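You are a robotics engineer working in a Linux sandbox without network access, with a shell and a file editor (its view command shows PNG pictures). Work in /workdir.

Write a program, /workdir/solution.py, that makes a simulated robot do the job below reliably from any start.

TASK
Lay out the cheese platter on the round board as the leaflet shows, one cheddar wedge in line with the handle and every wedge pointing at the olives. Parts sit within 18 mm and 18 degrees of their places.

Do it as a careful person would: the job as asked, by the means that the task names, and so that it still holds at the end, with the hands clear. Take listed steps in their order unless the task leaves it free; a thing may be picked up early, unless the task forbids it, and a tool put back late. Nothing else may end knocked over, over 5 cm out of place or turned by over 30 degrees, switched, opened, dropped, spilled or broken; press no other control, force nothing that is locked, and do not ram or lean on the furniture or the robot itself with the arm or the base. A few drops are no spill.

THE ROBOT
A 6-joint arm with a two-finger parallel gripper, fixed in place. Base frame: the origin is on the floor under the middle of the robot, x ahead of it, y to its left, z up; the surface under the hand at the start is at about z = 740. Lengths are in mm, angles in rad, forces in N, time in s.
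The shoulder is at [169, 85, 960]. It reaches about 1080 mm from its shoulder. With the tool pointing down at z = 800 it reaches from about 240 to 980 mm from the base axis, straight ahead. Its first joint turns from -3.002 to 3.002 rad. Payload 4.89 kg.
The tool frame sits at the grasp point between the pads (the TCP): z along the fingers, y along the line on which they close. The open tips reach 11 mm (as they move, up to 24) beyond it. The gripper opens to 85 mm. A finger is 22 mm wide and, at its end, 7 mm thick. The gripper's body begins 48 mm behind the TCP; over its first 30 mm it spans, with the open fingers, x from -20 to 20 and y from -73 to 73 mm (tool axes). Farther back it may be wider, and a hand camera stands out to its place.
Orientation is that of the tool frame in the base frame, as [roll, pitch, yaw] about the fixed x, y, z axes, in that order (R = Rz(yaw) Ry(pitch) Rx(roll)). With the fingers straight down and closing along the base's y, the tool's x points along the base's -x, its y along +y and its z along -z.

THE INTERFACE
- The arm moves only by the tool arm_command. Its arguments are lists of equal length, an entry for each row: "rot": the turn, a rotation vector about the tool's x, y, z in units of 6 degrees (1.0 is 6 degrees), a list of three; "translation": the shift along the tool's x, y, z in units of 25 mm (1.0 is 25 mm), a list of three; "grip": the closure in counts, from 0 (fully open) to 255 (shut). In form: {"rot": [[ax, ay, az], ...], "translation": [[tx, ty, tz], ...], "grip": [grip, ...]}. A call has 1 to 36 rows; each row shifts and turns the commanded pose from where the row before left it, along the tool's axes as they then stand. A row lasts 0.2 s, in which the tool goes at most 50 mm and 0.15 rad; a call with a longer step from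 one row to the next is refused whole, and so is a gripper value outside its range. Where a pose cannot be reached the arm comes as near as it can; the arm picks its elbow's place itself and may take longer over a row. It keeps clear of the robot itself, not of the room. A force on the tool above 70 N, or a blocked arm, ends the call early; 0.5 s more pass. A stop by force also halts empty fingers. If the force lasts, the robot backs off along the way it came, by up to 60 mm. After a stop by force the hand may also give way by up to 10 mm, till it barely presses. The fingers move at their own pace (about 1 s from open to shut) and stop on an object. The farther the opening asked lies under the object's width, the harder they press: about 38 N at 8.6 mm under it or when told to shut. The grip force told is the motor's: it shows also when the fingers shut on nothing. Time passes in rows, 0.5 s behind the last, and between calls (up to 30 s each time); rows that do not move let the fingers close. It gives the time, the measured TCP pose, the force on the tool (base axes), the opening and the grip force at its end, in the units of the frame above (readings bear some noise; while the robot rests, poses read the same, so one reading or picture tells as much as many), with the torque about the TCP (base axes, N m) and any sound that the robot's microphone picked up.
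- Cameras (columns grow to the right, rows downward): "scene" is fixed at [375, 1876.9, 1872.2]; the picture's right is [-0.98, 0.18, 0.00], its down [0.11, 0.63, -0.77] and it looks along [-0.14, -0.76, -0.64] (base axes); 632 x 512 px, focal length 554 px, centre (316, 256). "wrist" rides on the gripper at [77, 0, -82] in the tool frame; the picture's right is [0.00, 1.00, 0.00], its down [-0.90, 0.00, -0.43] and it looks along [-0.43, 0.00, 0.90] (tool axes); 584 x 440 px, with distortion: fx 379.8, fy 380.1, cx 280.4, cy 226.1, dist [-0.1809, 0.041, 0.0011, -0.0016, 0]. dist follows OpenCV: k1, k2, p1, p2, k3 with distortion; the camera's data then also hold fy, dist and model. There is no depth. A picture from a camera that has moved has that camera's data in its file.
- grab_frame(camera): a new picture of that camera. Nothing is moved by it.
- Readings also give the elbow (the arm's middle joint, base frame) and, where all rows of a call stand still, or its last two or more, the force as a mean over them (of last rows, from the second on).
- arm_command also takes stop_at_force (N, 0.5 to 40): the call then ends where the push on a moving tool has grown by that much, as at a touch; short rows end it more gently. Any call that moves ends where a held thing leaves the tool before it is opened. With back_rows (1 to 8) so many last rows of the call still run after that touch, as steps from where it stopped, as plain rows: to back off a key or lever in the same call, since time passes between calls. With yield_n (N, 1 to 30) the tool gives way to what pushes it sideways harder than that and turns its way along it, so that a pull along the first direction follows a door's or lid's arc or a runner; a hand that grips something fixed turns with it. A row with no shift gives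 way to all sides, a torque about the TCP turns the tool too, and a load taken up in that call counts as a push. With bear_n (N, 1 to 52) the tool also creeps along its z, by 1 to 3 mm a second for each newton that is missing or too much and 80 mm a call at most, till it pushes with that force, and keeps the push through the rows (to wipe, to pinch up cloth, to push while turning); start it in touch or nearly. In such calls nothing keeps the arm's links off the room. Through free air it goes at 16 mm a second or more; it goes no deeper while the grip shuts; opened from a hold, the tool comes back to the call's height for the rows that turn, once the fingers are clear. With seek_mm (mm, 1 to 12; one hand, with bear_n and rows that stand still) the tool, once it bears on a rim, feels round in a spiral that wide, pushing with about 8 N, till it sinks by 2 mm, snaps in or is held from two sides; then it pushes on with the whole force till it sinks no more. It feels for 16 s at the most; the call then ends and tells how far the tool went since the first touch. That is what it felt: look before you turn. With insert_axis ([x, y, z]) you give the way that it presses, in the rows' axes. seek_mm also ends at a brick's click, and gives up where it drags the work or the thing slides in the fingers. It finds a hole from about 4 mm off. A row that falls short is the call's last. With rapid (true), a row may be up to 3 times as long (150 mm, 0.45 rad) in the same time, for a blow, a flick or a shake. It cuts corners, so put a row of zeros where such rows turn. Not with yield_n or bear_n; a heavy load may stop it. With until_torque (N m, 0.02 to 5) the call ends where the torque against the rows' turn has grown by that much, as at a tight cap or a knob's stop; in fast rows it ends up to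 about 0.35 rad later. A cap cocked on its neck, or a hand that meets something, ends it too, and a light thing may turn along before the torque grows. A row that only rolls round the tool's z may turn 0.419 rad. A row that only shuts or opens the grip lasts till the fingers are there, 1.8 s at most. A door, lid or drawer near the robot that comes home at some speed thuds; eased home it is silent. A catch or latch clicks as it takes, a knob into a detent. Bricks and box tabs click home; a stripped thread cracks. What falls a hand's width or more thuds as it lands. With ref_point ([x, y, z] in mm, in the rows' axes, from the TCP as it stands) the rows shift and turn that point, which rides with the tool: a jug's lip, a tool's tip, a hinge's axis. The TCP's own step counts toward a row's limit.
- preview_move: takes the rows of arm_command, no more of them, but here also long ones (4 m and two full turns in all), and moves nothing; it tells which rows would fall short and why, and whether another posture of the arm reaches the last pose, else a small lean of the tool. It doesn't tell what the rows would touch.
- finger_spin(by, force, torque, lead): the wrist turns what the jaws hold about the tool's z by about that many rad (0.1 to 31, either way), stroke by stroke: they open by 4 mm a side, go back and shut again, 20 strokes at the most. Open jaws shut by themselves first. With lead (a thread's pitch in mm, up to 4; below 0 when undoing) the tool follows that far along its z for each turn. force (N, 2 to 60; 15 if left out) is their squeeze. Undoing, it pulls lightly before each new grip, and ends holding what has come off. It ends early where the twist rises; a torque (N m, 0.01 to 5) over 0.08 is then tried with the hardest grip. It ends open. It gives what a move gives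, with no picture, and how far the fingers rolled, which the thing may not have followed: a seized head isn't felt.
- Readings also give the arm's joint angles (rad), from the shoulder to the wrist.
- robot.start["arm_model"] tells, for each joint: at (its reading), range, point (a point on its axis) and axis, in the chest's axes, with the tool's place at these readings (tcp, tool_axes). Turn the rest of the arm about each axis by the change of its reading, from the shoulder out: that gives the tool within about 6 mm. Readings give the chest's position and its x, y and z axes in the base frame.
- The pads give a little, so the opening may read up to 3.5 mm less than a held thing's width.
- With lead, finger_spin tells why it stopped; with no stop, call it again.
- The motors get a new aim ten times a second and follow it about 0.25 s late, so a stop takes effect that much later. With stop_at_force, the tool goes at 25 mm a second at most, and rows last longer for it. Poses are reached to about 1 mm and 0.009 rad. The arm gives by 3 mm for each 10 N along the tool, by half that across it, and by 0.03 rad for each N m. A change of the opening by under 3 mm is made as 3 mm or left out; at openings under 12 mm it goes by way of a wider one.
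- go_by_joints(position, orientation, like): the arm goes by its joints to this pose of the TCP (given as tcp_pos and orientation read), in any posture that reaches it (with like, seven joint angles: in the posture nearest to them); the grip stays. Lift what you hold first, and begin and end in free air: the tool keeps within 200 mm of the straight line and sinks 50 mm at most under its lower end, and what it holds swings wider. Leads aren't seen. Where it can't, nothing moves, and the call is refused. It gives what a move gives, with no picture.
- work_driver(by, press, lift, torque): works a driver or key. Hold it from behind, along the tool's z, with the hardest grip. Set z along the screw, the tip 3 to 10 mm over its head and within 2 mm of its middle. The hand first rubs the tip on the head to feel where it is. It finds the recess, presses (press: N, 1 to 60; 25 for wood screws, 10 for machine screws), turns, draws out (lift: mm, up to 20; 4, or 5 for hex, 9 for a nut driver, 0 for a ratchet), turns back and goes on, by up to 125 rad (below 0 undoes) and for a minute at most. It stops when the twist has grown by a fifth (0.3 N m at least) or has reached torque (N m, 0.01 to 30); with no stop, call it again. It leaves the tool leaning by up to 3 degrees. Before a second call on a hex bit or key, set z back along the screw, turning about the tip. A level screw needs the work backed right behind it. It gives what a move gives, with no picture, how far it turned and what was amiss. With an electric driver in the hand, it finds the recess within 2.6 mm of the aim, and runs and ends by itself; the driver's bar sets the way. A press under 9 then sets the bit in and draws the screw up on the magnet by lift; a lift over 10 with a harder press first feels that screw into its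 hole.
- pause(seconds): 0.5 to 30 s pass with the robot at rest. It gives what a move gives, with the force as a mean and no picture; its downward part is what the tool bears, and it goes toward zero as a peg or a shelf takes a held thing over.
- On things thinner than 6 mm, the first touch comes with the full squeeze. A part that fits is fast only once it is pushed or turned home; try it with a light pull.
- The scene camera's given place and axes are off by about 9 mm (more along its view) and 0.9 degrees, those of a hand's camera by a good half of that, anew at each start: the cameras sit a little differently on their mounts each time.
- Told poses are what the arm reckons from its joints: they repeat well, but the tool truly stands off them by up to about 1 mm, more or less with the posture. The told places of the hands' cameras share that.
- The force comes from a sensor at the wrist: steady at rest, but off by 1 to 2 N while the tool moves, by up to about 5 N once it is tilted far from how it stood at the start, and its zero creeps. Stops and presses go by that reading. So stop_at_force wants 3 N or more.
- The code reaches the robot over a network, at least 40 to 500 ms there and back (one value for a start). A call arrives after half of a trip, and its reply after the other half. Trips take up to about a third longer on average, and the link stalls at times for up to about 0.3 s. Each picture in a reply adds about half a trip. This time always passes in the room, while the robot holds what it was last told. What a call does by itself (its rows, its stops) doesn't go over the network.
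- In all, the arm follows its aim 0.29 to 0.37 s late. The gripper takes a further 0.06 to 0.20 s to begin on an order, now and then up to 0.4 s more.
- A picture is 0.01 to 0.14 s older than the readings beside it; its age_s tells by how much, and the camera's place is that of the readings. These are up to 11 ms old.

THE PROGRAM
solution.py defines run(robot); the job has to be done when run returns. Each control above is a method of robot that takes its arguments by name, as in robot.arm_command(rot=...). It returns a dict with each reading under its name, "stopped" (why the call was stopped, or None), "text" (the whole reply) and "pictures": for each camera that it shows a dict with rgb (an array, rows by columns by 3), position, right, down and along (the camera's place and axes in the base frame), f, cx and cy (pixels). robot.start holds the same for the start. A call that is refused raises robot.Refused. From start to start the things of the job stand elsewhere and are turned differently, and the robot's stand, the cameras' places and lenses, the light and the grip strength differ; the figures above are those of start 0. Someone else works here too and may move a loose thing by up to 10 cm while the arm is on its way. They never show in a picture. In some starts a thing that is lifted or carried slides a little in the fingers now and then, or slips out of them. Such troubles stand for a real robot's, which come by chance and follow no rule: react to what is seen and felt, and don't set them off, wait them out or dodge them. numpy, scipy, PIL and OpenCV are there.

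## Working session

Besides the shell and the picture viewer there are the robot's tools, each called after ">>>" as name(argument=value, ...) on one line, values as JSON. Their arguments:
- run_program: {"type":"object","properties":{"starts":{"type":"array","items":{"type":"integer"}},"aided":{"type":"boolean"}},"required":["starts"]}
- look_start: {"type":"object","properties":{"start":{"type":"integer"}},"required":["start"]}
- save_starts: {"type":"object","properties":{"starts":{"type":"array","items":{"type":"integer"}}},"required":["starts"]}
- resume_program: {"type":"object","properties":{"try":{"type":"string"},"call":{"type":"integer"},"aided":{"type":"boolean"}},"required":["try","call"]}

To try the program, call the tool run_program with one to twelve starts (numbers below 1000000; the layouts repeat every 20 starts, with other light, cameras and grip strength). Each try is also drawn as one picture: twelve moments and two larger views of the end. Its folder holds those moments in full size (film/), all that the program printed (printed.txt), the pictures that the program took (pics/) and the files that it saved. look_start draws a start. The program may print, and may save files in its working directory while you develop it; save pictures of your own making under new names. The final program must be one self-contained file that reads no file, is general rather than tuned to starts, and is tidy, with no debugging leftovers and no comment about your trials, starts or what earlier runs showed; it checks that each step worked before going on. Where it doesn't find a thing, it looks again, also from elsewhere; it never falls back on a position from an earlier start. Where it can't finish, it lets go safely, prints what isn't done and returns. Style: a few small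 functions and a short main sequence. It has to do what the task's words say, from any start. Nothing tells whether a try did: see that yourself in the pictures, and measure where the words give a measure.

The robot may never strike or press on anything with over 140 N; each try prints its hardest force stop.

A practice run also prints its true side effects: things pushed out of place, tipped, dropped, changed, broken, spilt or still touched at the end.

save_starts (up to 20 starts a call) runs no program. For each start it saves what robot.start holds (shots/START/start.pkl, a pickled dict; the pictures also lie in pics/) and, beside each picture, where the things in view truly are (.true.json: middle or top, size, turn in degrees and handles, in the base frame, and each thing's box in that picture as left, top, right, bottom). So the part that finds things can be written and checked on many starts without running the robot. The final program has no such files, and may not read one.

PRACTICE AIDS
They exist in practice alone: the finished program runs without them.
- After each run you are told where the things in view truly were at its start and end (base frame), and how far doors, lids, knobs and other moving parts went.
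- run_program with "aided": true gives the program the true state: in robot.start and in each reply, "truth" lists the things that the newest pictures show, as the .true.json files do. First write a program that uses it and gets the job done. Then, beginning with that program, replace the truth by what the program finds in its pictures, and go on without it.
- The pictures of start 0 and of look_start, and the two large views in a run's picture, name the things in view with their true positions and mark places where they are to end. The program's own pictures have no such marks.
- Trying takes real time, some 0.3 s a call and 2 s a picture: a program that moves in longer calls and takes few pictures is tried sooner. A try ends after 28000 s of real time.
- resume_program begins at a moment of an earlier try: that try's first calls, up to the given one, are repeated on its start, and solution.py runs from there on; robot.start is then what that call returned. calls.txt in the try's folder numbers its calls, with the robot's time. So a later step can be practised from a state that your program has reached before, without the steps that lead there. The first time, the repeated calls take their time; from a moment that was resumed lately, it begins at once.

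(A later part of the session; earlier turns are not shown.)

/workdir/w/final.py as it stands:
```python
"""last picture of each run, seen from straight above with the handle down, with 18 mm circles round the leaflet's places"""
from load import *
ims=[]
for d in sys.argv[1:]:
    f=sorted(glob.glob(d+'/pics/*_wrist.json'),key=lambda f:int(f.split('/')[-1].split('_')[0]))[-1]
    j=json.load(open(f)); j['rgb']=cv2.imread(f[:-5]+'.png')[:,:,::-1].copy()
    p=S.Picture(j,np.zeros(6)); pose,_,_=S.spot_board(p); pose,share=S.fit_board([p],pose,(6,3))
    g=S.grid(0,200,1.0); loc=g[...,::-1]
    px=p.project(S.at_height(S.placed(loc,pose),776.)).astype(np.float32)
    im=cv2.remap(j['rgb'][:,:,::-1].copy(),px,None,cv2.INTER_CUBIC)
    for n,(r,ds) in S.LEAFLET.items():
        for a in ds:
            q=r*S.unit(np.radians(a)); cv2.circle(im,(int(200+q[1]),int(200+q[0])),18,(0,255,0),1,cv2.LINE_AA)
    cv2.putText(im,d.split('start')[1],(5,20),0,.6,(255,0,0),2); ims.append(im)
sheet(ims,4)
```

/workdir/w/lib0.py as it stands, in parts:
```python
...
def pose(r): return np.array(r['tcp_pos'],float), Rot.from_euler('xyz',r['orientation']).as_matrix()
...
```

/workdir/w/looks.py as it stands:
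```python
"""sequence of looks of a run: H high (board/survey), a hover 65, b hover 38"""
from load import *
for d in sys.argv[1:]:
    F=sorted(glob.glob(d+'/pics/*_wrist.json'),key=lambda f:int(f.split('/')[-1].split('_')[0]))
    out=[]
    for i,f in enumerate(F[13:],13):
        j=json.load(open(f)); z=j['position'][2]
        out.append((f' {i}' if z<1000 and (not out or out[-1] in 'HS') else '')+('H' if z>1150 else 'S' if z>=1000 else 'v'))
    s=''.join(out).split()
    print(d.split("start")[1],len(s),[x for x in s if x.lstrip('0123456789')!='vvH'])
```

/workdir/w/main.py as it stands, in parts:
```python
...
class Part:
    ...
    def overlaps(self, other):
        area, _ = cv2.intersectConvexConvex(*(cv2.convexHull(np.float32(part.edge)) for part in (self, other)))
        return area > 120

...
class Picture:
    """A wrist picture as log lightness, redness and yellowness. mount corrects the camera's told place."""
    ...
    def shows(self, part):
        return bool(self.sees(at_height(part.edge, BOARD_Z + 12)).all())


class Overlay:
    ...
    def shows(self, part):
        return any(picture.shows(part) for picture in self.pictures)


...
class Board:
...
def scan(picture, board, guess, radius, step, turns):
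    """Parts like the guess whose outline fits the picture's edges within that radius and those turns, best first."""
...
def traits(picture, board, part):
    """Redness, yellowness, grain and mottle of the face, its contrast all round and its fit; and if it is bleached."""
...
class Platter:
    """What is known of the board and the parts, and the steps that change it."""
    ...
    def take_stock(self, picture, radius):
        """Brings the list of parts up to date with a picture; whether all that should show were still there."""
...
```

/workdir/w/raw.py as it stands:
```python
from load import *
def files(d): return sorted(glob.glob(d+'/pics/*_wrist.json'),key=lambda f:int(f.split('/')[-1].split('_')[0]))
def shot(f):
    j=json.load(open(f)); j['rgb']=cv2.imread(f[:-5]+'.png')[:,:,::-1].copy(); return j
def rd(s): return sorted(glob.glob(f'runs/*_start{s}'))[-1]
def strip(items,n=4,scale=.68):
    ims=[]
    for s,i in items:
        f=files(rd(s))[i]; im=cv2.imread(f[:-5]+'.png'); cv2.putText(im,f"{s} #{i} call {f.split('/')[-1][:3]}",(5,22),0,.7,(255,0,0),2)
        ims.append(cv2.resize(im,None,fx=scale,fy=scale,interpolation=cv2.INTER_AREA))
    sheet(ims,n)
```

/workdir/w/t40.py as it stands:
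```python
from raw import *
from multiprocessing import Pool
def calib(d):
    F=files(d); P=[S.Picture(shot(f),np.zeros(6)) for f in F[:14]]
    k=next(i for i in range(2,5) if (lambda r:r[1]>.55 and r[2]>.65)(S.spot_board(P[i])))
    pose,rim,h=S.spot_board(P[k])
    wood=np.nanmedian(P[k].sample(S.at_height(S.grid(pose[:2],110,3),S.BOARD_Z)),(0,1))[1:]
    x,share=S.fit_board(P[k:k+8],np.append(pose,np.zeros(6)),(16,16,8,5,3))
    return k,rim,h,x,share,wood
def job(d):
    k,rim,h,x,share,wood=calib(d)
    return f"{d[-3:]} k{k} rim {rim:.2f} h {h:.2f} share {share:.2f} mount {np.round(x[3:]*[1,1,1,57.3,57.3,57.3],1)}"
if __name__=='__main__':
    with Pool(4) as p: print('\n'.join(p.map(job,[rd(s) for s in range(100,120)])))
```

View /workdir/w/a.png

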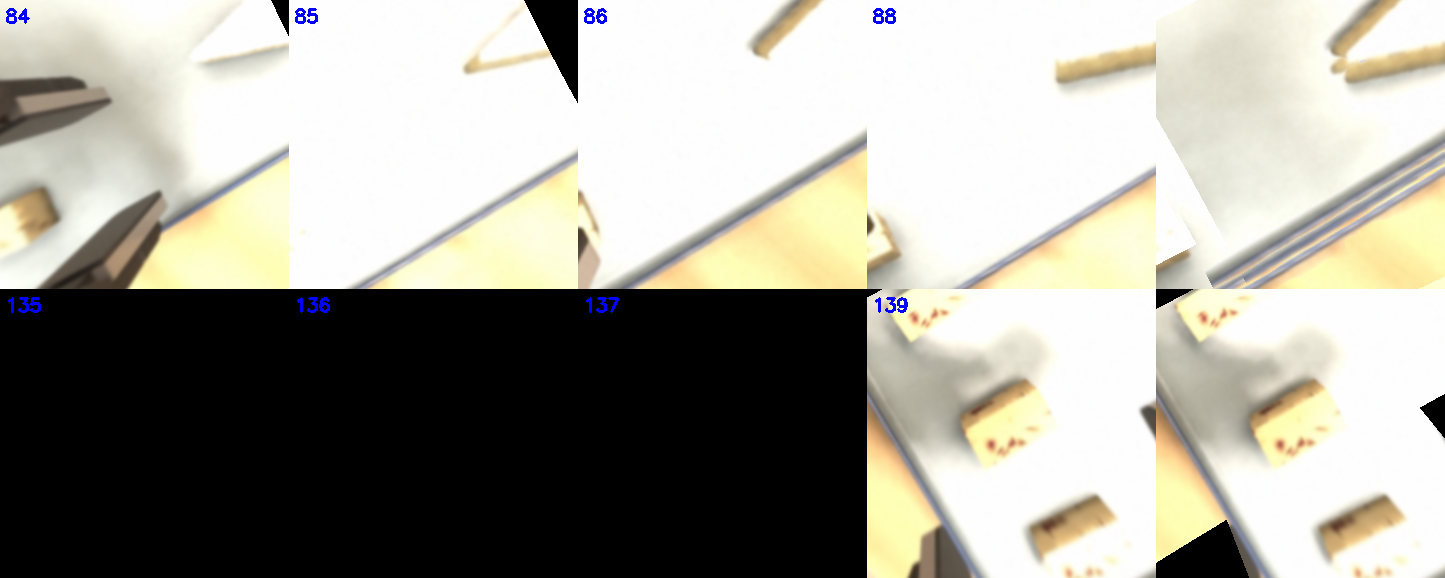

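```bash
cd /workdir; diff w/main_v7.py w/main.py | grep '^>' | cut -c3-; python -m pyflakes w/main.py 2>&1 | head; cmp w/main.py solution.py; wc -l solution.py
```

```text
POTS, MEATS, PALE = ('olives', *SMALL_POTS), ('rose', 'ham'), ('brie', 'bar')
    'cheddar': [(-0.25, 0.45), (0.1, 1.3), (0, 0.06), (0, 0.25), (0.12, 9), (0.48, 1)],
BLEACHED = [(-0.15, 0), (-0.22, 0), (0, 0), (0, 0.06), (0, 0), (0, 0)]      # added where a face is overexposed
    def sees(self, points):
        """Which points lie clear of the borders and of the open fingers."""
        u, v = np.moveaxis(self.project(points), -1, 0)
        return (abs(u - 292) < 275) & (v > 15) & (v < np.where(abs(u - 275) < 120, 420, 275))

        return bool(self.sees(at_height(part.edge, BOARD_Z + 12)).all())


class Overlay:
    """Pictures from several sides as one from far above, in which each point is as dark as it is in any of them.

    A pale top that is lost in a tray's glare stands out here against its own shaded sides.
    """

    def __init__(self, pictures, centre):
        self.pictures, self.centre, self.place = pictures, centre, np.append(centre, 1e5)

    def sample(self, points):
        colours = np.array([np.where(p.sees(points)[..., None], p.sample(points), np.nan) for p in self.pictures])
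        darkest = np.nan_to_num(colours[..., :1], nan=np.inf).argmin(0)
        return np.take_along_axis(colours, darkest[None], 0)[0]

    def covers(self, point):
        return any(picture.covers(point) for picture in self.pictures)

    def shows(self, part):
        return any(picture.shows(part) for picture in self.pictures)
def edge_field(colour, step, faint):
    """Edges as doubled-angle vectors of length up to 1, whatever their sign; short under a faint change per mm."""
    power = cv2.dilate((dx * dx + dy * dy).sum(2), np.ones((3, 3))) + faint ** 2
    like_wood = guess.tipped or guess.name in ('cheddar', 'bar')        # so its soft grain must not count as edges
    field = edge_field(colour, step, 0.02 if like_wood else 0.008)
        facing = turned(normals, part.pose[2]) @ (picture.place[:2] - part.pose[:2]) > 0.01 * picture.place[2]
def find_parts(picture, board, radius, names, tipped=False, rigour=1.0):
    return [part for part in found if part and looks_right(picture, board, part, rigour)]
        self.parts, self.tray_spots = [], []
        self.misses = []            # grasps that came to nothing
        self.mirages = []           # parts that were not there when looked at closely
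    def view_sides(self, point):
        """An overlay of close views of a point from four sides."""
        heading = self.arm.hand.heading
        aims = placed(np.array([(85, 0), (30, 100), (-85, 0), (30, -100)]), np.append(point[:2], heading))
        pictures = [self.snap() for aim in aims if self.arm.view(aim, 265, heading)]
        return Overlay(pictures or [self.snap()], point[:2])

        self.note(find_parts(picture, self.board, radius, LEAFLET)
                  + find_parts(picture, self.board, radius, lost, tipped=True))
        return None not in fresh

    def is_new(self, part):
        refuted = sum(part.error(mirage) < 2 * NEAR_ENOUGH for mirage in self.mirages) > 2
        return not (refuted or self.board.under_leaflet(part.pose) or any(map(part.overlaps, self.parts)))

    def note(self, found):
            if self.is_new(part):
    def survey(self, point, turn):
        """Takes stock round a point; pale parts that stay missing are then sought from the sides, once for a point."""
        if self.board.under_leaflet(point) or not self.arm.view(point[:2] + 18 * unit(heading), 390, heading):
            return
        self.take_stock(self.snap(), 260)
        pale = [name for name in STOCK - self.stock if name in PALE]
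        if pale and self.tray_spots and not turn:
            for hint in filter(self.is_new, find_parts(self.view_sides(point), self.board, 150, pale, rigour=0.8)):
                self.note(find_parts(self.view_sides(hint.pose), self.board, 20, [hint.name]))
    def sight(self, part, perches):
        """The part measured from where the hand is, or from the sides if it doesn't show well from there."""
        picture = self.snap()
        guesses = [part] + [replace(part, perch=perch) for perch in perches]
        seen = next(filter(None, (measure(picture, self.board, guess) for guess in guesses)), None)
        if part.tipped or seen and (part.name not in PALE or stands_out(picture, self.board, seen)):
            return seen
        return measure(self.view_sides(part.pose), self.board, part) or seen

            old, part = move.part, self.sight(move.part, (10, 20) if height == 65 else ())
                self.mirages.append(old)
python3.13: No module named pyflakes
972 solution.py
```

>>> run_program(starts=[330,300,307,335,318,353,316,385,387,301])

```text
start 330: the program ran to its end; ended at 943 s after 407 calls; force stops 0; side effects: none; picture: runs/056_start330/film.png
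truly, at the start (base frame, mm): round board middle [700.0, -205.0, 748.0], turned -135.0 degrees; small olive bowl middle [520.0, -477.0, 761.0], turned -125.0 degrees; thick cheddar wedge middle [1022.0, 60.0, 754.0], turned -39.0 degrees; thick brie wedge middle [946.0, 122.0, 755.0], turned -36.0 degrees; cranberry cheese bar middle [872.0, 182.0, 753.0], turned -124.0 degrees; ham roll middle [385.0, -291.0, 753.0], turned -128.0 degrees; honey pot middle [513.0, -382.0, 758.0], turned -125.0 degrees; salami rose middle [445.0, -334.0, 756.0], turned -125.0 degrees; thick cheddar wedge middle [975.0, 3.0, 754.0], turned -35.0 degrees; thick brie wedge middle [899.0, 64.0, 755.0], turned -39.0 degrees; cranberry cheese bar middle [826.0, 124.0, 753.0], turned -128.0 degrees; ham roll middle [342.0, -351.0, 753.0], turned -125.0 degrees; almond pot middle [460.0, -435.0, 758.0], turned -125.0 degrees; salami rose middle [402.0, -394.0, 756.0], turned -75.0 degrees; thick cheddar wedge middle [929.0, -55.0, 754.0], turned -31.0 degrees; thick brie wedge middle [853.0, 7.0, 755.0], turned -42.0 degrees
truly, at the end (base frame, mm): round board middle [700.0, -205.0, 748.0], turned -135.0 degrees; small olive bowl middle [680.0, -184.0, 773.0], turned -92.0 degrees; thick cheddar wedge middle [602.0, -204.0, 766.0], turned -164.0 degrees; thick brie wedge middle [623.0, -127.0, 767.0], turned 135.0 degrees; cranberry cheese bar middle [543.0, -220.0, 765.0], turned -165.0 degrees; ham roll middle [582.0, -86.0, 765.0], turned -45.0 degrees; honey pot middle [799.0, -216.0, 770.0], turned -140.0 degrees; salami rose middle [558.0, -152.0, 768.0], turned -156.0 degrees; thick cheddar wedge middle [700.0, -104.0, 766.0], turned 75.0 degrees; thick brie wedge middle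 [659.0, -258.0, 767.0], turned -104.0 degrees; cranberry cheese bar middle [715.0, -47.0, 765.0], turned 75.0 degrees; ham roll middle [642.0, -320.0, 765.0], turned -105.0 degrees; almond pot middle [649.0, -63.0, 770.0], turned -50.0 degrees; salami rose middle [711.0, -303.0, 768.0], turned -15.0 degrees; thick cheddar wedge middle [735.0, -240.0, 766.0], turned -45.0 degrees; thick brie wedge middle [754.0, -163.0, 767.0], turned 16.0 degrees
The platter is laid out.

start 300: the program ran to its end; ended at 705 s after 295 calls; force stops 0; side effects: none; picture: runs/056_start300/film.png
truly, at the start (base frame, mm): round board middle [664.0, -240.0, 748.0], turned -135.0 degrees; small olive bowl middle [488.0, -520.0, 761.0], turned -137.0 degrees; thick cheddar wedge middle [980.0, -3.0, 754.0], turned -52.0 degrees; thick brie wedge middle [920.0, 75.0, 755.0], turned -49.0 degrees; cranberry cheese bar middle [862.0, 150.0, 753.0], turned -137.0 degrees; ham roll middle [394.0, -310.0, 753.0], turned -140.0 degrees; honey pot middle [501.0, -425.0, 758.0], turned -137.0 degrees; salami rose middle [444.0, -364.0, 756.0], turned -137.0 degrees; thick cheddar wedge middle [922.0, -48.0, 754.0], turned -48.0 degrees; thick brie wedge middle [862.0, 30.0, 755.0], turned -52.0 degrees; cranberry cheese bar middle [804.0, 105.0, 753.0], turned -141.0 degrees; ham roll middle [340.0, -360.0, 753.0], turned -137.0 degrees; almond pot middle [438.0, -466.0, 758.0], turned -137.0 degrees; salami rose middle [390.0, -414.0, 756.0], turned -87.0 degrees; thick cheddar wedge middle [863.0, -93.0, 754.0], turned -44.0 degrees; thick brie wedge middle [803.0, -16.0, 755.0], turned -55.0 degrees
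truly, at the end (base frame, mm): round board middle [664.0, -240.0, 748.0], turned -135.0 degrees; small olive bowl middle [643.0, -220.0, 773.0], turned -107.0 degrees; thick cheddar wedge middle [571.0, -241.0, 766.0], turned -165.0 degrees; thick brie wedge middle [625.0, -294.0, 767.0], turned -105.0 degrees; cranberry cheese bar middle [745.0, -322.0, 765.0], turned 135.0 degrees; ham roll middle [545.0, -122.0, 765.0], turned -45.0 degrees; honey pot middle [765.0, -254.0, 770.0], turned 131.0 degrees; salami rose middle [522.0, -189.0, 768.0], turned -92.0 degrees; thick cheddar wedge middle [665.0, -148.0, 766.0], turned 75.0 degrees; thick brie wedge middle [593.0, -169.0, 767.0], turned 135.0 degrees; cranberry cheese bar middle [509.0, -256.0, 765.0], turned -165.0 degrees; ham roll middle [608.0, -356.0, 765.0], turned -105.0 degrees; almond pot middle [611.0, -103.0, 770.0], turned -43.0 degrees; salami rose middle [675.0, -341.0, 768.0], turned -27.0 degrees; thick cheddar wedge middle [700.0, -276.0, 766.0], turned -46.0 degrees; thick brie wedge middle [719.0, -203.0, 767.0], turned 15.0 degrees
The platter is laid out.

start 307: the program ran to its end; ended at 680 s after 311 calls; force stops 0; side effects: none; picture: runs/056_start307/film.png
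truly, at the start (base frame, mm): round board middle [664.0, -169.0, 748.0], turned -135.0 degrees; small olive bowl middle [487.0, -462.0, 761.0], turned -135.0 degrees; thick cheddar wedge middle [993.0, 69.0, 754.0], turned -51.0 degrees; thick brie wedge middle [931.0, 144.0, 755.0], turned -48.0 degrees; cranberry cheese bar middle [871.0, 218.0, 753.0], turned -136.0 degrees; ham roll middle [387.0, -255.0, 753.0], turned -138.0 degrees; honey pot middle [497.0, -367.0, 758.0], turned -135.0 degrees; salami rose middle [439.0, -307.0, 756.0], turned -135.0 degrees; thick cheddar wedge middle [936.0, 22.0, 754.0], turned -47.0 degrees; thick brie wedge middle [874.0, 98.0, 755.0], turned -51.0 degrees; cranberry cheese bar middle [814.0, 171.0, 753.0], turned -140.0 degrees; ham roll middle [334.0, -307.0, 753.0], turned -135.0 degrees; almond pot middle [436.0, -410.0, 758.0], turned -135.0 degrees; salami rose middle [386.0, -359.0, 756.0], turned -85.0 degrees; thick cheddar wedge middle [879.0, -25.0, 754.0], turned -43.0 degrees; thick brie wedge middle [817.0, 51.0, 755.0], turned -54.0 degrees
truly, at the end (base frame, mm): round board middle [664.0, -169.0, 748.0], turned -135.0 degrees; small olive bowl middle [643.0, -149.0, 773.0], turned -106.0 degrees; thick cheddar wedge middle [574.0, -171.0, 766.0], turned -165.0 degrees; thick brie wedge middle [592.0, -97.0, 767.0], turned 135.0 degrees; cranberry cheese bar middle [745.0, -250.0, 765.0], turned 135.0 degrees; ham roll middle [548.0, -51.0, 765.0], turned -45.0 degrees; honey pot middle [766.0, -182.0, 770.0], turned -151.0 degrees; salami rose middle [524.0, -119.0, 768.0], turned -90.0 degrees; thick cheddar wedge middle [666.0, -78.0, 766.0], turned 75.0 degrees; thick brie wedge middle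 [626.0, -223.0, 767.0], turned -105.0 degrees; cranberry cheese bar middle [511.0, -186.0, 765.0], turned -165.0 degrees; ham roll middle [610.0, -286.0, 765.0], turned -105.0 degrees; almond pot middle [612.0, -32.0, 770.0], turned -45.0 degrees; salami rose middle [675.0, -271.0, 768.0], turned -25.0 degrees; thick cheddar wedge middle [700.0, -205.0, 766.0], turned -46.0 degrees; thick brie wedge middle [719.0, -131.0, 767.0], turned 16.0 degrees
The platter is laid out.

start 335: the program ran to its end; ended at 679 s after 318 calls; force stops 0; side effects: none; picture: runs/056_start335/film.png
truly, at the start (base frame, mm): round board middle [664.0, -169.0, 748.0], turned -135.0 degrees; small olive bowl middle [464.0, -469.0, 761.0], turned -143.0 degrees; thick cheddar wedge middle [986.0, 67.0, 754.0], turned -48.0 degrees; thick brie wedge middle [921.0, 140.0, 755.0], turned -45.0 degrees; cranberry cheese bar middle [858.0, 211.0, 753.0], turned -133.0 degrees; ham roll middle [393.0, -250.0, 753.0], turned -146.0 degrees; honey pot middle [487.0, -376.0, 758.0], turned -143.0 degrees; salami rose middle [437.0, -310.0, 756.0], turned -143.0 degrees; thick cheddar wedge middle [931.0, 18.0, 754.0], turned -44.0 degrees; thick brie wedge middle [866.0, 91.0, 755.0], turned -48.0 degrees; cranberry cheese bar middle [803.0, 162.0, 753.0], turned -137.0 degrees; ham roll middle [334.0, -294.0, 753.0], turned -143.0 degrees; almond pot middle [420.0, -411.0, 758.0], turned -143.0 degrees; salami rose middle [378.0, -354.0, 756.0], turned -93.0 degrees; thick cheddar wedge middle [875.0, -31.0, 754.0], turned -40.0 degrees; thick brie wedge middle [810.0, 42.0, 755.0], turned -51.0 degrees
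truly, at the end (base frame, mm): round board middle [664.0, -169.0, 748.0], turned -135.0 degrees; small olive bowl middle [645.0, -149.0, 773.0], turned -113.0 degrees; thick cheddar wedge middle [562.0, -171.0, 766.0], turned -165.0 degrees; thick brie wedge middle [623.0, -225.0, 767.0], turned -105.0 degrees; cranberry cheese bar middle [506.0, -185.0, 765.0], turned -165.0 degrees; ham roll middle [607.0, -285.0, 765.0], turned -105.0 degrees; honey pot middle [763.0, -182.0, 770.0], turned 128.0 degrees; salami rose middle [676.0, -269.0, 768.0], turned -82.0 degrees; thick cheddar wedge middle [664.0, -72.0, 766.0], turned 75.0 degrees; thick brie wedge middle [585.0, -90.0, 767.0], turned 135.0 degrees; cranberry cheese bar middle [679.0, -13.0, 765.0], turned -105.0 degrees; ham roll middle [545.0, -49.0, 765.0], turned -45.0 degrees; almond pot middle [613.0, -29.0, 770.0], turned -39.0 degrees; salami rose middle [524.0, -116.0, 768.0], turned -124.0 degrees; thick cheddar wedge middle [699.0, -203.0, 766.0], turned -44.0 degrees; thick brie wedge middle [719.0, -129.0, 767.0], turned 15.0 degrees
The platter is laid out.

start 318: the program ran to its end; ended at 634 s after 290 calls; force stops 0; side effects: none; picture: runs/056_start318/film.png
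truly, at the start (base frame, mm): round board middle [700.0, -134.0, 748.0], turned -135.0 degrees; small olive bowl middle [510.0, -429.0, 761.0], turned -140.0 degrees; thick cheddar wedge middle [1012.0, 95.0, 754.0], turned -48.0 degrees; thick brie wedge middle [947.0, 169.0, 755.0], turned -45.0 degrees; cranberry cheese bar middle [884.0, 240.0, 753.0], turned -133.0 degrees; ham roll middle [429.0, -214.0, 753.0], turned -143.0 degrees; honey pot middle [529.0, -335.0, 758.0], turned -140.0 degrees; salami rose middle [476.0, -271.0, 756.0], turned -140.0 degrees; thick cheddar wedge middle [957.0, 46.0, 754.0], turned -44.0 degrees; thick brie wedge middle [892.0, 120.0, 755.0], turned -48.0 degrees; cranberry cheese bar middle [829.0, 191.0, 753.0], turned -137.0 degrees; ham roll middle [372.0, -261.0, 753.0], turned -140.0 degrees; almond pot middle [464.0, -373.0, 758.0], turned -140.0 degrees; salami rose middle [419.0, -318.0, 756.0], turned -90.0 degrees; thick cheddar wedge middle [901.0, -3.0, 754.0], turned -40.0 degrees; thick brie wedge middle [836.0, 70.0, 755.0], turned -51.0 degrees
truly, at the end (base frame, mm): round board middle [700.0, -134.0, 748.0], turned -135.0 degrees; small olive bowl middle [681.0, -114.0, 773.0], turned -110.0 degrees; thick cheddar wedge middle [608.0, -134.0, 766.0], turned -165.0 degrees; thick brie wedge middle [662.0, -188.0, 767.0], turned -106.0 degrees; cranberry cheese bar middle [779.0, -214.0, 765.0], turned -45.0 degrees; ham roll middle [581.0, -14.0, 765.0], turned 135.0 degrees; honey pot middle [800.0, -145.0, 770.0], turned 130.0 degrees; salami rose middle [558.0, -81.0, 768.0], turned -111.0 degrees; thick cheddar wedge middle [701.0, -41.0, 766.0], turned 76.0 degrees; thick brie wedge middle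 [627.0, -60.0, 767.0], turned 135.0 degrees; cranberry cheese bar middle [545.0, -150.0, 765.0], turned -165.0 degrees; ham roll middle [644.0, -250.0, 765.0], turned -105.0 degrees; almond pot middle [647.0, 5.0, 770.0], turned -50.0 degrees; salami rose middle [711.0, -234.0, 768.0], turned -30.0 degrees; thick cheddar wedge middle [735.0, -168.0, 766.0], turned -45.0 degrees; thick brie wedge middle [753.0, -95.0, 767.0], turned 16.0 degrees
The platter is laid out.

start 353: the program ran to its end; ended at 669 s after 291 calls; force stops 0; side effects: none; picture: runs/056_start353/film.png
truly, at the start (base frame, mm): round board middle [594.0, -169.0, 748.0], turned -135.0 degrees; small olive bowl middle [398.0, -448.0, 761.0], turned -133.0 degrees; thick cheddar wedge middle [915.0, 92.0, 754.0], turned -42.0 degrees; thick brie wedge middle [842.0, 158.0, 755.0], turned -39.0 degrees; cranberry cheese bar middle [772.0, 222.0, 753.0], turned -127.0 degrees; ham roll middle [290.0, -244.0, 753.0], turned -136.0 degrees; honey pot middle [404.0, -352.0, 758.0], turned -133.0 degrees; salami rose middle [344.0, -295.0, 756.0], turned -133.0 degrees; thick cheddar wedge middle [865.0, 37.0, 754.0], turned -38.0 degrees; thick brie wedge middle [792.0, 103.0, 755.0], turned -42.0 degrees; cranberry cheese bar middle [722.0, 167.0, 753.0], turned -131.0 degrees; ham roll middle [239.0, -298.0, 753.0], turned -133.0 degrees; almond pot middle [345.0, -398.0, 758.0], turned -133.0 degrees; salami rose middle [293.0, -349.0, 756.0], turned -83.0 degrees; thick cheddar wedge middle [815.0, -18.0, 754.0], turned -34.0 degrees; thick brie wedge middle [743.0, 48.0, 755.0], turned -45.0 degrees
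truly, at the end (base frame, mm): round board middle [594.0, -169.0, 748.0], turned -135.0 degrees; small olive bowl middle [571.0, -149.0, 773.0], turned -104.0 degrees; thick cheddar wedge middle [497.0, -170.0, 766.0], turned -166.0 degrees; thick brie wedge middle [516.0, -94.0, 767.0], turned 134.0 degrees; cranberry cheese bar middle [438.0, -187.0, 765.0], turned -165.0 degrees; ham roll middle [536.0, -284.0, 765.0], turned -105.0 degrees; honey pot middle [691.0, -181.0, 770.0], turned -58.0 degrees; salami rose middle [452.0, -117.0, 768.0], turned -164.0 degrees; thick cheddar wedge middle [592.0, -73.0, 766.0], turned 75.0 degrees; thick brie wedge middle [553.0, -222.0, 767.0], turned -106.0 degrees; cranberry cheese bar middle [672.0, -249.0, 765.0], turned -44.0 degrees; ham roll middle [472.0, -50.0, 765.0], turned -45.0 degrees; almond pot middle [538.0, -30.0, 770.0], turned -44.0 degrees; salami rose middle [603.0, -270.0, 768.0], turned 7.0 degrees; thick cheddar wedge middle [626.0, -204.0, 766.0], turned -45.0 degrees; thick brie wedge middle [647.0, -129.0, 767.0], turned 14.0 degrees
The platter is laid out.

start 316: the program ran to its end; ended at 571 s after 290 calls; force stops 0; side effects: none; picture: runs/056_start316/film.png
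truly, at the start (base frame, mm): round board middle [594.0, -240.0, 748.0], turned -135.0 degrees; small olive bowl middle [399.0, -532.0, 761.0], turned -142.0 degrees; thick cheddar wedge middle [903.0, -1.0, 754.0], turned -43.0 degrees; thick brie wedge middle [831.0, 65.0, 755.0], turned -40.0 degrees; cranberry cheese bar middle [761.0, 130.0, 753.0], turned -128.0 degrees; ham roll middle [322.0, -315.0, 753.0], turned -145.0 degrees; honey pot middle [420.0, -438.0, 758.0], turned -142.0 degrees; salami rose middle [368.0, -373.0, 756.0], turned -142.0 degrees; thick cheddar wedge middle [853.0, -55.0, 754.0], turned -39.0 degrees; thick brie wedge middle [781.0, 11.0, 755.0], turned -43.0 degrees; cranberry cheese bar middle [711.0, 75.0, 753.0], turned -132.0 degrees; ham roll middle [264.0, -361.0, 753.0], turned -142.0 degrees; almond pot middle [354.0, -475.0, 758.0], turned -142.0 degrees; salami rose middle [310.0, -419.0, 756.0], turned -92.0 degrees; thick cheddar wedge middle [803.0, -110.0, 754.0], turned -35.0 degrees; thick brie wedge middle [731.0, -44.0, 755.0], turned -46.0 degrees
truly, at the end (base frame, mm): round board middle [594.0, -240.0, 748.0], turned -135.0 degrees; small olive bowl middle [574.0, -221.0, 773.0], turned -96.0 degrees; thick cheddar wedge middle [499.0, -240.0, 766.0], turned -166.0 degrees; thick brie wedge middle [520.0, -167.0, 767.0], turned 134.0 degrees; cranberry cheese bar middle [673.0, -319.0, 765.0], turned -45.0 degrees; ham roll middle [537.0, -357.0, 765.0], turned -105.0 degrees; honey pot middle [694.0, -253.0, 770.0], turned -142.0 degrees; salami rose middle [454.0, -187.0, 768.0], turned 174.0 degrees; thick cheddar wedge middle [593.0, -146.0, 766.0], turned 75.0 degrees; thick brie wedge middle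 [555.0, -294.0, 767.0], turned -106.0 degrees; cranberry cheese bar middle [438.0, -257.0, 765.0], turned -165.0 degrees; ham roll middle [475.0, -122.0, 765.0], turned -45.0 degrees; almond pot middle [539.0, -102.0, 770.0], turned -37.0 degrees; salami rose middle [605.0, -340.0, 768.0], turned -16.0 degrees; thick cheddar wedge middle [628.0, -275.0, 766.0], turned -46.0 degrees; thick brie wedge middle [648.0, -201.0, 767.0], turned 14.0 degrees
The platter is laid out.

start 385: the program ran to its end; ended at 701 s after 304 calls; force stops 0; side effects: none; picture: runs/056_start385/film.png
truly, at the start (base frame, mm): round board middle [664.0, -240.0, 748.0], turned -135.0 degrees; small olive bowl middle [484.0, -521.0, 761.0], turned -136.0 degrees; thick cheddar wedge middle [991.0, -13.0, 754.0], turned -54.0 degrees; thick brie wedge middle [933.0, 67.0, 755.0], turned -51.0 degrees; cranberry cheese bar middle [878.0, 144.0, 753.0], turned -139.0 degrees; ham roll middle [384.0, -313.0, 753.0], turned -139.0 degrees; honey pot middle [494.0, -425.0, 758.0], turned -136.0 degrees; salami rose middle [436.0, -366.0, 756.0], turned -136.0 degrees; thick cheddar wedge middle [931.0, -56.0, 754.0], turned -50.0 degrees; thick brie wedge middle [873.0, 24.0, 755.0], turned -54.0 degrees; cranberry cheese bar middle [818.0, 101.0, 753.0], turned -143.0 degrees; ham roll middle [331.0, -365.0, 753.0], turned -136.0 degrees; almond pot middle [433.0, -469.0, 758.0], turned -136.0 degrees; salami rose middle [383.0, -418.0, 756.0], turned -86.0 degrees; thick cheddar wedge middle [871.0, -99.0, 754.0], turned -46.0 degrees; thick brie wedge middle [813.0, -20.0, 755.0], turned -57.0 degrees
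truly, at the end (base frame, mm): round board middle [664.0, -240.0, 748.0], turned -135.0 degrees; small olive bowl middle [645.0, -221.0, 773.0], turned -105.0 degrees; thick cheddar wedge middle [570.0, -241.0, 766.0], turned -165.0 degrees; thick brie wedge middle [625.0, -295.0, 767.0], turned -106.0 degrees; cranberry cheese bar middle [743.0, -320.0, 765.0], turned -45.0 degrees; ham roll middle [545.0, -122.0, 765.0], turned -45.0 degrees; honey pot middle [765.0, -252.0, 770.0], turned -151.0 degrees; salami rose middle [523.0, -190.0, 768.0], turned -90.0 degrees; thick cheddar wedge middle [664.0, -148.0, 766.0], turned 75.0 degrees; thick brie wedge middle [591.0, -168.0, 767.0], turned 134.0 degrees; cranberry cheese bar middle [509.0, -257.0, 765.0], turned -165.0 degrees; ham roll middle [608.0, -357.0, 765.0], turned -105.0 degrees; almond pot middle [611.0, -102.0, 770.0], turned -45.0 degrees; salami rose middle [674.0, -342.0, 768.0], turned -25.0 degrees; thick cheddar wedge middle [699.0, -275.0, 766.0], turned -45.0 degrees; thick brie wedge middle [720.0, -200.0, 767.0], turned 15.0 degrees
The platter is laid out.

start 387: the program ran to its end; ended at 586 s after 293 calls; force stops 0; side effects: none; picture: runs/056_start387/film.png
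truly, at the start (base frame, mm): round board middle [664.0, -169.0, 748.0], turned -135.0 degrees; small olive bowl middle [487.0, -462.0, 761.0], turned -135.0 degrees; thick cheddar wedge middle [993.0, 69.0, 754.0], turned -51.0 degrees; thick brie wedge middle [931.0, 144.0, 755.0], turned -48.0 degrees; cranberry cheese bar middle [871.0, 218.0, 753.0], turned -136.0 degrees; ham roll middle [387.0, -255.0, 753.0], turned -138.0 degrees; honey pot middle [497.0, -367.0, 758.0], turned -135.0 degrees; salami rose middle [439.0, -307.0, 756.0], turned -135.0 degrees; thick cheddar wedge middle [936.0, 22.0, 754.0], turned -47.0 degrees; thick brie wedge middle [874.0, 98.0, 755.0], turned -51.0 degrees; cranberry cheese bar middle [814.0, 171.0, 753.0], turned -140.0 degrees; ham roll middle [334.0, -307.0, 753.0], turned -135.0 degrees; almond pot middle [436.0, -410.0, 758.0], turned -135.0 degrees; salami rose middle [386.0, -359.0, 756.0], turned -85.0 degrees; thick cheddar wedge middle [879.0, -25.0, 754.0], turned -43.0 degrees; thick brie wedge middle [817.0, 51.0, 755.0], turned -54.0 degrees
truly, at the end (base frame, mm): round board middle [664.0, -169.0, 748.0], turned -135.0 degrees; small olive bowl middle [645.0, -148.0, 773.0], turned -106.0 degrees; thick cheddar wedge middle [571.0, -168.0, 766.0], turned -164.0 degrees; thick brie wedge middle [625.0, -223.0, 767.0], turned -104.0 degrees; cranberry cheese bar middle [743.0, -248.0, 765.0], turned -45.0 degrees; ham roll middle [547.0, -50.0, 765.0], turned -45.0 degrees; honey pot middle [765.0, -180.0, 770.0], turned -60.0 degrees; salami rose middle [523.0, -117.0, 768.0], turned -90.0 degrees; thick cheddar wedge middle [664.0, -74.0, 766.0], turned 76.0 degrees; thick brie wedge middle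 [590.0, -94.0, 767.0], turned 136.0 degrees; cranberry cheese bar middle [509.0, -184.0, 765.0], turned -165.0 degrees; ham roll middle [608.0, -285.0, 765.0], turned -105.0 degrees; almond pot middle [613.0, -29.0, 770.0], turned -45.0 degrees; salami rose middle [676.0, -268.0, 768.0], turned -25.0 degrees; thick cheddar wedge middle [698.0, -203.0, 766.0], turned -45.0 degrees; thick brie wedge middle [719.0, -128.0, 767.0], turned 16.0 degrees
The platter is laid out.

start 301: the program ran to its end; ended at 574 s after 292 calls; force stops 0; side effects: none; picture: runs/056_start301/film.png
truly, at the start (base frame, mm): round board middle [700.0, -134.0, 748.0], turned -135.0 degrees; small olive bowl middle [534.0, -416.0, 761.0], turned -138.0 degrees; thick cheddar wedge middle [1014.0, 98.0, 754.0], turned -51.0 degrees; thick brie wedge middle [952.0, 174.0, 755.0], turned -48.0 degrees; cranberry cheese bar middle [892.0, 248.0, 753.0], turned -136.0 degrees; ham roll middle [445.0, -204.0, 753.0], turned -141.0 degrees; honey pot middle [549.0, -321.0, 758.0], turned -138.0 degrees; salami rose middle [494.0, -259.0, 756.0], turned -138.0 degrees; thick cheddar wedge middle [956.0, 51.0, 754.0], turned -47.0 degrees; thick brie wedge middle [895.0, 127.0, 755.0], turned -51.0 degrees; cranberry cheese bar middle [835.0, 201.0, 753.0], turned -140.0 degrees; ham roll middle [389.0, -253.0, 753.0], turned -138.0 degrees; almond pot middle [486.0, -361.0, 758.0], turned -138.0 degrees; salami rose middle [439.0, -308.0, 756.0], turned -88.0 degrees; thick cheddar wedge middle [899.0, 4.0, 754.0], turned -43.0 degrees; thick brie wedge middle [837.0, 81.0, 755.0], turned -54.0 degrees
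truly, at the end (base frame, mm): round board middle [700.0, -134.0, 748.0], turned -135.0 degrees; small olive bowl middle [678.0, -114.0, 773.0], turned -109.0 degrees; thick cheddar wedge middle [602.0, -134.0, 766.0], turned -166.0 degrees; thick brie wedge middle [657.0, -188.0, 767.0], turned -106.0 degrees; cranberry cheese bar middle [543.0, -151.0, 765.0], turned -165.0 degrees; ham roll middle [578.0, -16.0, 765.0], turned 135.0 degrees; honey pot middle [796.0, -146.0, 770.0], turned -139.0 degrees; salami rose middle [709.0, -234.0, 768.0], turned -79.0 degrees; thick cheddar wedge middle [698.0, -38.0, 766.0], turned 74.0 degrees; thick brie wedge middle [622.0, -60.0, 767.0], turned 135.0 degrees; cranberry cheese bar middle [777.0, -212.0, 765.0], turned -45.0 degrees; ham roll middle [640.0, -248.0, 765.0], turned -105.0 degrees; almond pot middle [646.0, 6.0, 770.0], turned -48.0 degrees; salami rose middle [557.0, -82.0, 768.0], turned -133.0 degrees; thick cheddar wedge middle [732.0, -170.0, 766.0], turned -45.0 degrees; thick brie wedge middle [751.0, -94.0, 767.0], turned 15.0 degrees
The platter is laid out.
```

```bash
cd /workdir; export OMP_NUM_THREADS=1 OPENBLAS_NUM_THREADS=1; cat w/endscore.py | head -20; python w/endscore.py <<'E'
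330 700 -205 -135;680 -184 773 -92;602 -204 766 -164;623 -127 767 135;543 -220 765 -165;582 -86 765 -45;799 -216 770 -140;558 -152 768 -156;700 -104 766 75;659 -258 767 -104;715 -47 765 75;642 -320 765 -105;649 -63 770 -50;711 -303 768 -15;735 -240 766 -45;754 -163 767 16
300 664 -240 -135;643 -220 773 0;571 -241 766 -165;625 -294 767 -105;745 -322 765 135;545 -122 765 -45;765 -254 770 0;522 -189 768 0;665 -148 766 75;593 -169 767 135;509 -256 765 -165;608 -356 765 -105;611 -103 770 0;675 -341 768 0;700 -276 766 -46;719 -203 767 15
307 664 -169 -135;643 -149 773 0;574 -171 766 -165;592 -97 767 135;745 -250 765 135;548 -51 765 -45;766 -182 770 0;524 -119 768 0;666 -78 766 75;626 -223 767 -105;511 -186 765 -165;610 -286 765 -105;612 -32 770 0;675 -271 768 0;700 -205 766 -46;719 -131 767 16
335 664 -169 -135;645 -149 773 0;562 -171 766 -165;623 -225 767 -105;506 -185 765 -165;607 -285 765 -105;763 -182 770 0;676 -269 768 0;664 -72 766 75;585 -90 767 135;679 -13 765 -105;545 -49 765 -45;613 -29 770 0;524 -116 768 0;699 -203 766 -44;719 -129 767 15
318 700 -134 -135;681 -114 773 0;608 -134 766 -165;662 -188 767 -106;779 -214 765 -45;581 -14 765 135;800 -145 770 0;558 -81 768 0;701 -41 766 76;627 -60 767 135;545 -150 765 -165;644 -250 765 -105;647 5 770 0;711 -234 768 0;735 -168 766 -45;753 -95 767 16
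353 594 -169 -135;571 -149 773 0;497 -170 766 -166;516 -94 767 134;438 -187 765 -165;536 -284 765 -105;691 -181 770 0;452 -117 768 0;592 -73 766 75;553 -222 767 -106;672 -249 765 -44;472 -50 765 -45;538 -30 770 0;603 -270 768 0;626 -204 766 -45;647 -129 767 14
316 594 -240 -135;574 -221 773 0;499 -240 766 -166;520 -167 767 134;673 -319 765 -45;537 -357 765 -105;694 -253 770 0;454 -187 768 0;593 -146 766 75;555 -294 767 -106;438 -257 765 -165;475 -122 765 -45;539 -102 770 0;605 -340 768 0;628 -275 766 -46;648 -201 767 14
385 664 -240 -135;645 -221 773 0;570 -241 766 -165;625 -295 767 -106;743 -320 765 -45;545 -122 765 -45;765 -252 770 0;523 -190 768 0;664 -148 766 75;591 -168 767 134;509 -257 765 -165;608 -357 765 -105;611 -102 770 0;674 -342 768 0;699 -275 766 -45;720 -200 767 15
387 664 -169 -135;645 -148 773 0;571 -168 766 -164;625 -223 767 -104;743 -248 765 -45;547 -50 765 -45;765 -180 770 0;523 -117 768 0;664 -74 766 76;590 -94 767 136;509 -184 765 -165;608 -285 765 -105;613 -29 770 0;676 -268 768 0;698 -203 766 -45;719 -128 767 16
301 700 -134 -135;678 -114 773 0;602 -134 766 -166;657 -188 767 -106;543 -151 765 -165;578 -16 765 135;796 -146 770 0;709 -234 768 0;698 -38 766 74;622 -60 767 135;777 -212 765 -45;640 -248 765 -105;646 6 770 0;557 -82 768 0;732 -170 766 -45;751 -94 767 15
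E
python w/looks.py runs/056_* | cut -c1-220; python w/final.py runs/056_*
```

```text
"""errors of pasted true end poses: start, board x y yaw, then x y z yaw for each listed part"""
import sys, numpy as np
ORDER='olives cheddar brie bar ham honey rose cheddar brie bar ham almonds rose cheddar brie'.split()
L={'olives':(0,[0],773),'cheddar':(77,[0,120,240],766),'brie':(77,[60,180,300],767),'honey':(124,[30],770),'almonds':(124,[150],770),'rose':(124,[90,210,330],768),'bar':(140,[0,120,240],765),'ham':(140,[60,180,300],765)}
u=lambda d:np.array([np.cos(np.radians(d)),np.sin(np.radians(d))])
for line in sys.stdin:
    if not line.strip(): continue
    v=list(map(float,line.replace(';',' ').split())); h=v[3]+90; c=np.array(v[1:3])-28.5*u(h); out=[]; used=set()
    for n,(x,y,z,yaw) in zip(ORDER,np.reshape(v[4:],(15,4))):
        r,ds,z0=L[n]; d,a=min((np.hypot(*(np.array([x,y])-c-r*u(h+a))),a) for a in ds); used.add((n,a))
        per=360 if n in('cheddar','brie') else 180 if n in('bar','ham') else 0
        out.append((d,abs((yaw-h-a+per/2)%per-per/2) if per else 0,abs(z-z0),n))
    print(int(v[0]),'places',len(used),'worst mm %.1f %s'%max((o[0],o[3]) for o in out),'worst deg %.0f %s'%max((o[1],o[3]) for o in out),'dz',max(o[2] for o in out))
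330 places 15 worst mm 6.5 cheddar worst deg 1 cheddar dz 0.0
300 places 15 worst mm 5.1 brie worst deg 1 cheddar dz 0.0
307 places 15 worst mm 5.0 cheddar worst deg 1 cheddar dz 0.0
335 places 15 worst mm 7.8 cheddar worst deg 1 cheddar dz 0.0
318 places 15 worst mm 2.5 cheddar worst deg 1 cheddar dz 0.0
353 places 15 worst mm 3.9 almonds worst deg 1 cheddar dz 0.0
316 places 15 worst mm 3.4 almonds worst deg 1 cheddar dz 0.0
385 places 15 worst mm 3.1 rose worst deg 1 brie dz 0.0
387 places 15 worst mm 2.2 ham worst deg 1 cheddar dz 0.0
301 places 15 worst mm 3.8 ham worst deg 1 cheddar dz 0.0
300 19 ['13vH', '33vvvvH']
301 19 []
307 20 ['13vH', '27vvSSSSHS', '41vvvvH']
316 19 ['13vH']
318 19 ['13vH']
330 25 ['SSSSSSSSSSSSSSSSSSSSSSSSSSSSSSSS', '45vSSS', '49vvS', '52vvvS', '56vSSSSS', '80vvHSS']
335 20 ['SSSSSSSSS', '37vvHH', '44vvvvH']
353 19 ['13vH']
385 20 ['SSSSHS']
387 19 ['13vH', '33vvvvH']
```

View /workdir/w/a.png

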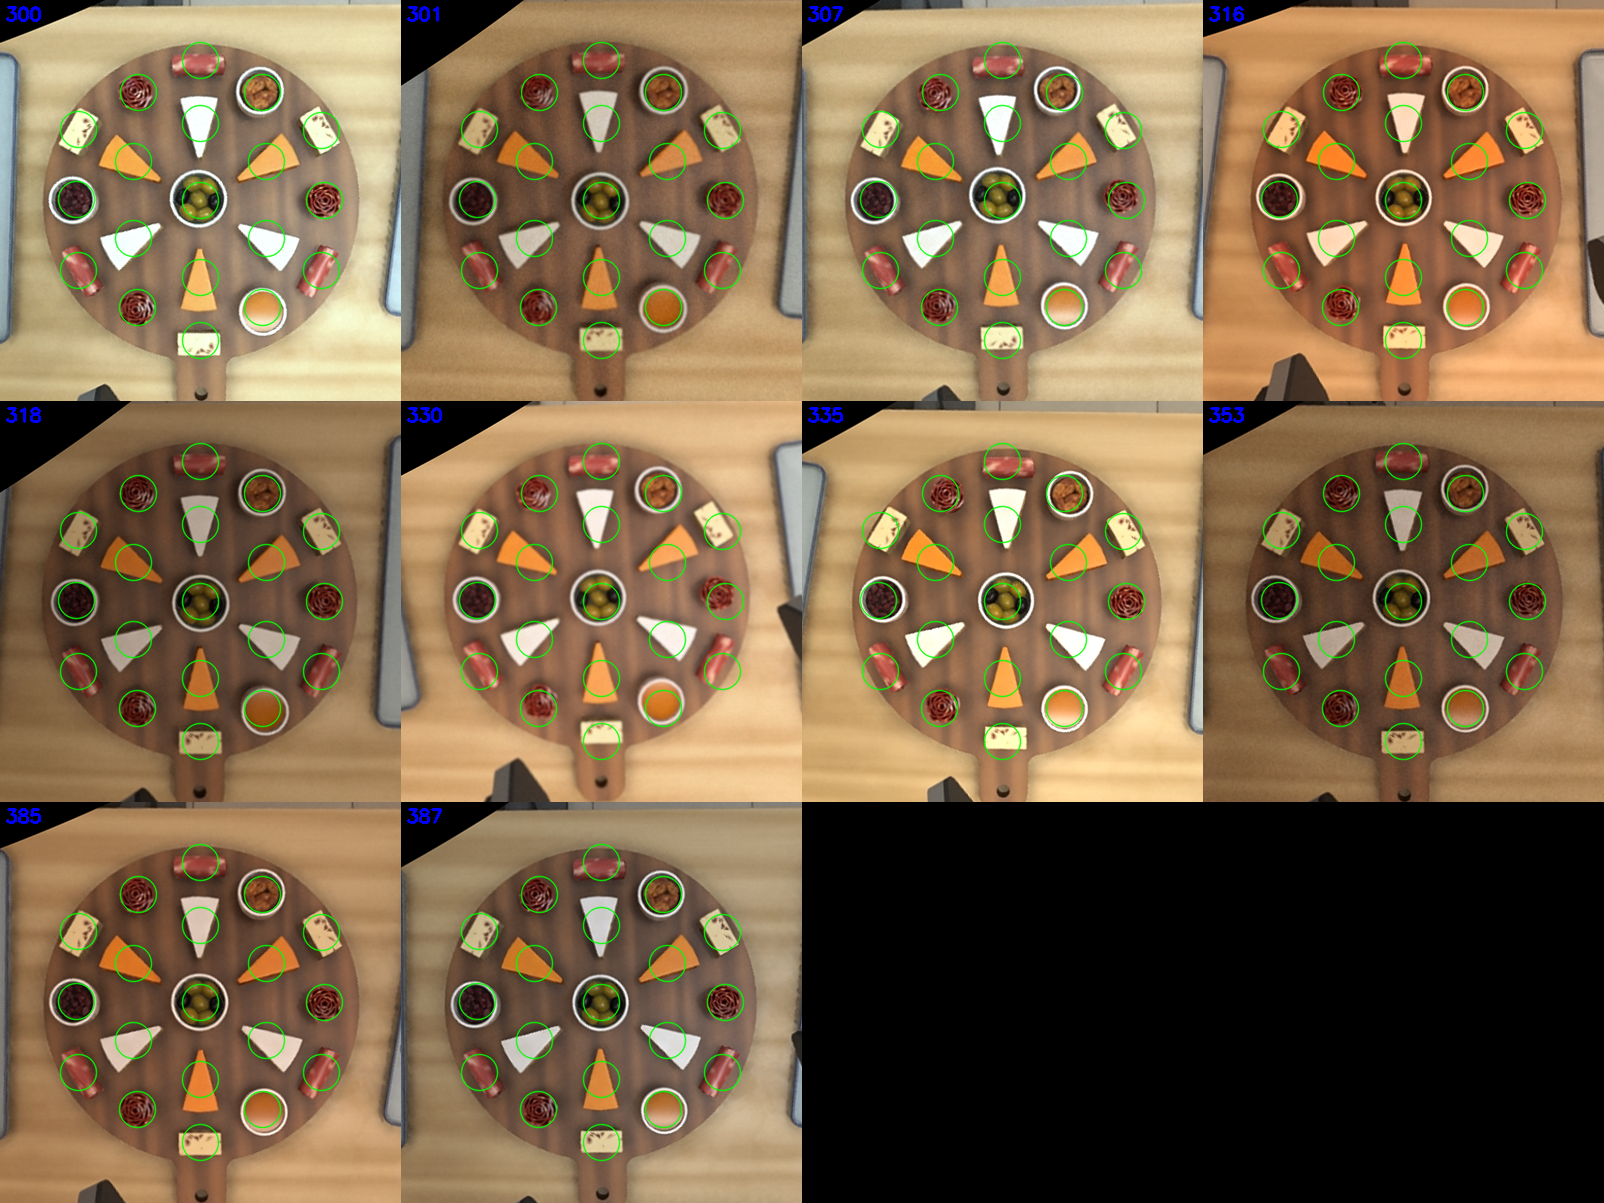

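```bash
cd /workdir; export OMP_NUM_THREADS=1 OPENBLAS_NUM_THREADS=1; cat w/looks.py; cat > w/t65.py <<'E'
from t40 import *
from collections import Counter
np.set_printoptions(precision=2,suppress=True,linewidth=200)
class Rb: start=dict(gripper_width=85,grip_force=0,orientation=[np.pi,0,np.pi],tcp_pos=[400,0,1100])
for s in map(int,sys.argv[1:]):
    d=rd(s); k,rim,h,x,share,wood=calib(d); F=files(d); print(s,'k',k,'share',round(share,2),'wood',wood,'mount',x[3:]*[1,1,1,57,57,57])
    p=S.Platter(Rb()); p.mount=x[3:]; p.board=b=S.Board(x[:3],x[:3],wood); i=k+8
    for i in (k+8,k+9):
        pic=S.Picture(shot(F[i]),p.mount); p.take_stock(pic,260)
    miss=S.STOCK-p.stock; print(' missing',dict(miss))
    for i in (k+8,k+9):
        pic=S.Picture(shot(F[i]),p.mount)
        for n in miss:
            for r in S.scan(pic,b,S.Part(n,np.append(pic.centre,0)),200,2.,np.arange(0,360,7.5))[:12]:
                if any(r.overlaps(o) for o in p.parts if o.name!=n) : continue
                for m in S.scan(pic,b,r,8,.75,np.arange(-9,10,1.5))[:1]:
                    t,bl=S.traits(pic,b,m); lo,hi=(m.looks+S.BLEACHED if bl else m.looks).T; out=np.flatnonzero((t<lo)|(t>hi))
                    if len(out)<3 and 0<pic.shows(m) and m.fit>.4 and not(0 in out and 1 in out): print('  ',i,n,m.pose[:2].round(),t,bl,out)
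E
python w/t65.py 330 335 385
```

```text
"""sequence of looks of a run: H high (board/survey), a hover 65, b hover 38"""
from load import *
for d in sys.argv[1:]:
    F=sorted(glob.glob(d+'/pics/*_wrist.json'),key=lambda f:int(f.split('/')[-1].split('_')[0]))
    out=[]
    for i,f in enumerate(F[13:],13):
        j=json.load(open(f)); z=j['position'][2]
        out.append((f' {i}' if z<1000 and (not out or out[-1] in 'HS') else '')+('H' if z>1150 else 'S' if z>=1000 else 'v'))
    s=''.join(out).split()
    print(d.split("start")[1],len(s),[x for x in s if x.lstrip('0123456789')!='vvH'])
330 k 2 share 0.52 wood [0.32 0.28] mount [  0.36   8.09 -12.06   0.22  -0.37  -0.39]
 missing {'brie': 2}
   10 brie [898.  66.] [-0.32 -0.28  0.    0.    0.02  0.53] True [4]
   10 brie [852.   8.] [-0.31 -0.23  0.    0.01  0.04  0.6 ] True []
   10 brie [945. 123.] [-0.32 -0.28  0.    0.    0.01  0.51] True [4]
   10 brie [1038.  134.] [-0.17  0.01  0.    0.04  0.03  0.44] True [1 5]
   11 brie [ 537. -360.] [-0.32 -0.25  0.02  0.01  0.03  0.41] False [5]
   11 brie [ 382. -502.] [-0.33 -0.26  0.01  0.01  0.01  0.43] False [4 5]
   11 brie [ 524. -512.] [-0.31 -0.24  0.01  0.01  0.02  0.41] False [5]
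   11 brie [ 422. -285.] [-0.33 -0.26  0.    0.    0.01  0.44] False [4 5]
   11 brie [ 276. -428.] [-0.34 -0.27  0.01  0.01  0.03  0.42] False [5]
335 k 2 share 0.6 wood [0.31 0.31] mount [-5.   -1.15 -8.06  0.33 -0.32 -0.24]
 missing {'brie': 2}
   10 brie [920. 141.] [-0.31 -0.31  0.    0.    0.04  0.49] True []
   10 brie [809.  43.] [-0.31 -0.3   0.    0.01  0.02  0.5 ] True [4]
   10 brie [1028.  -22.] [-0.15  0.07  0.    0.02  0.04  0.45] True [1 5]
   10 brie [865.  91.] [-0.31 -0.31  0.    0.    0.02  0.46] True [5]
   10 brie [988. 164.] [-0.2   0.01  0.    0.05  0.03  0.44] True [1 5]
   11 brie [ 320. -518.] [-0.13  0.07  0.    0.02  0.03  0.45] False [1 5]
   11 brie [ 411. -222.] [-0.36 -0.27  0.01  0.01  0.02  0.42] False [5]
385 k 2 share 0.58 wood [0.37 0.3 ] mount [-1.87  2.66  0.28 -0.22  0.15 -0.05]
 missing {}
```

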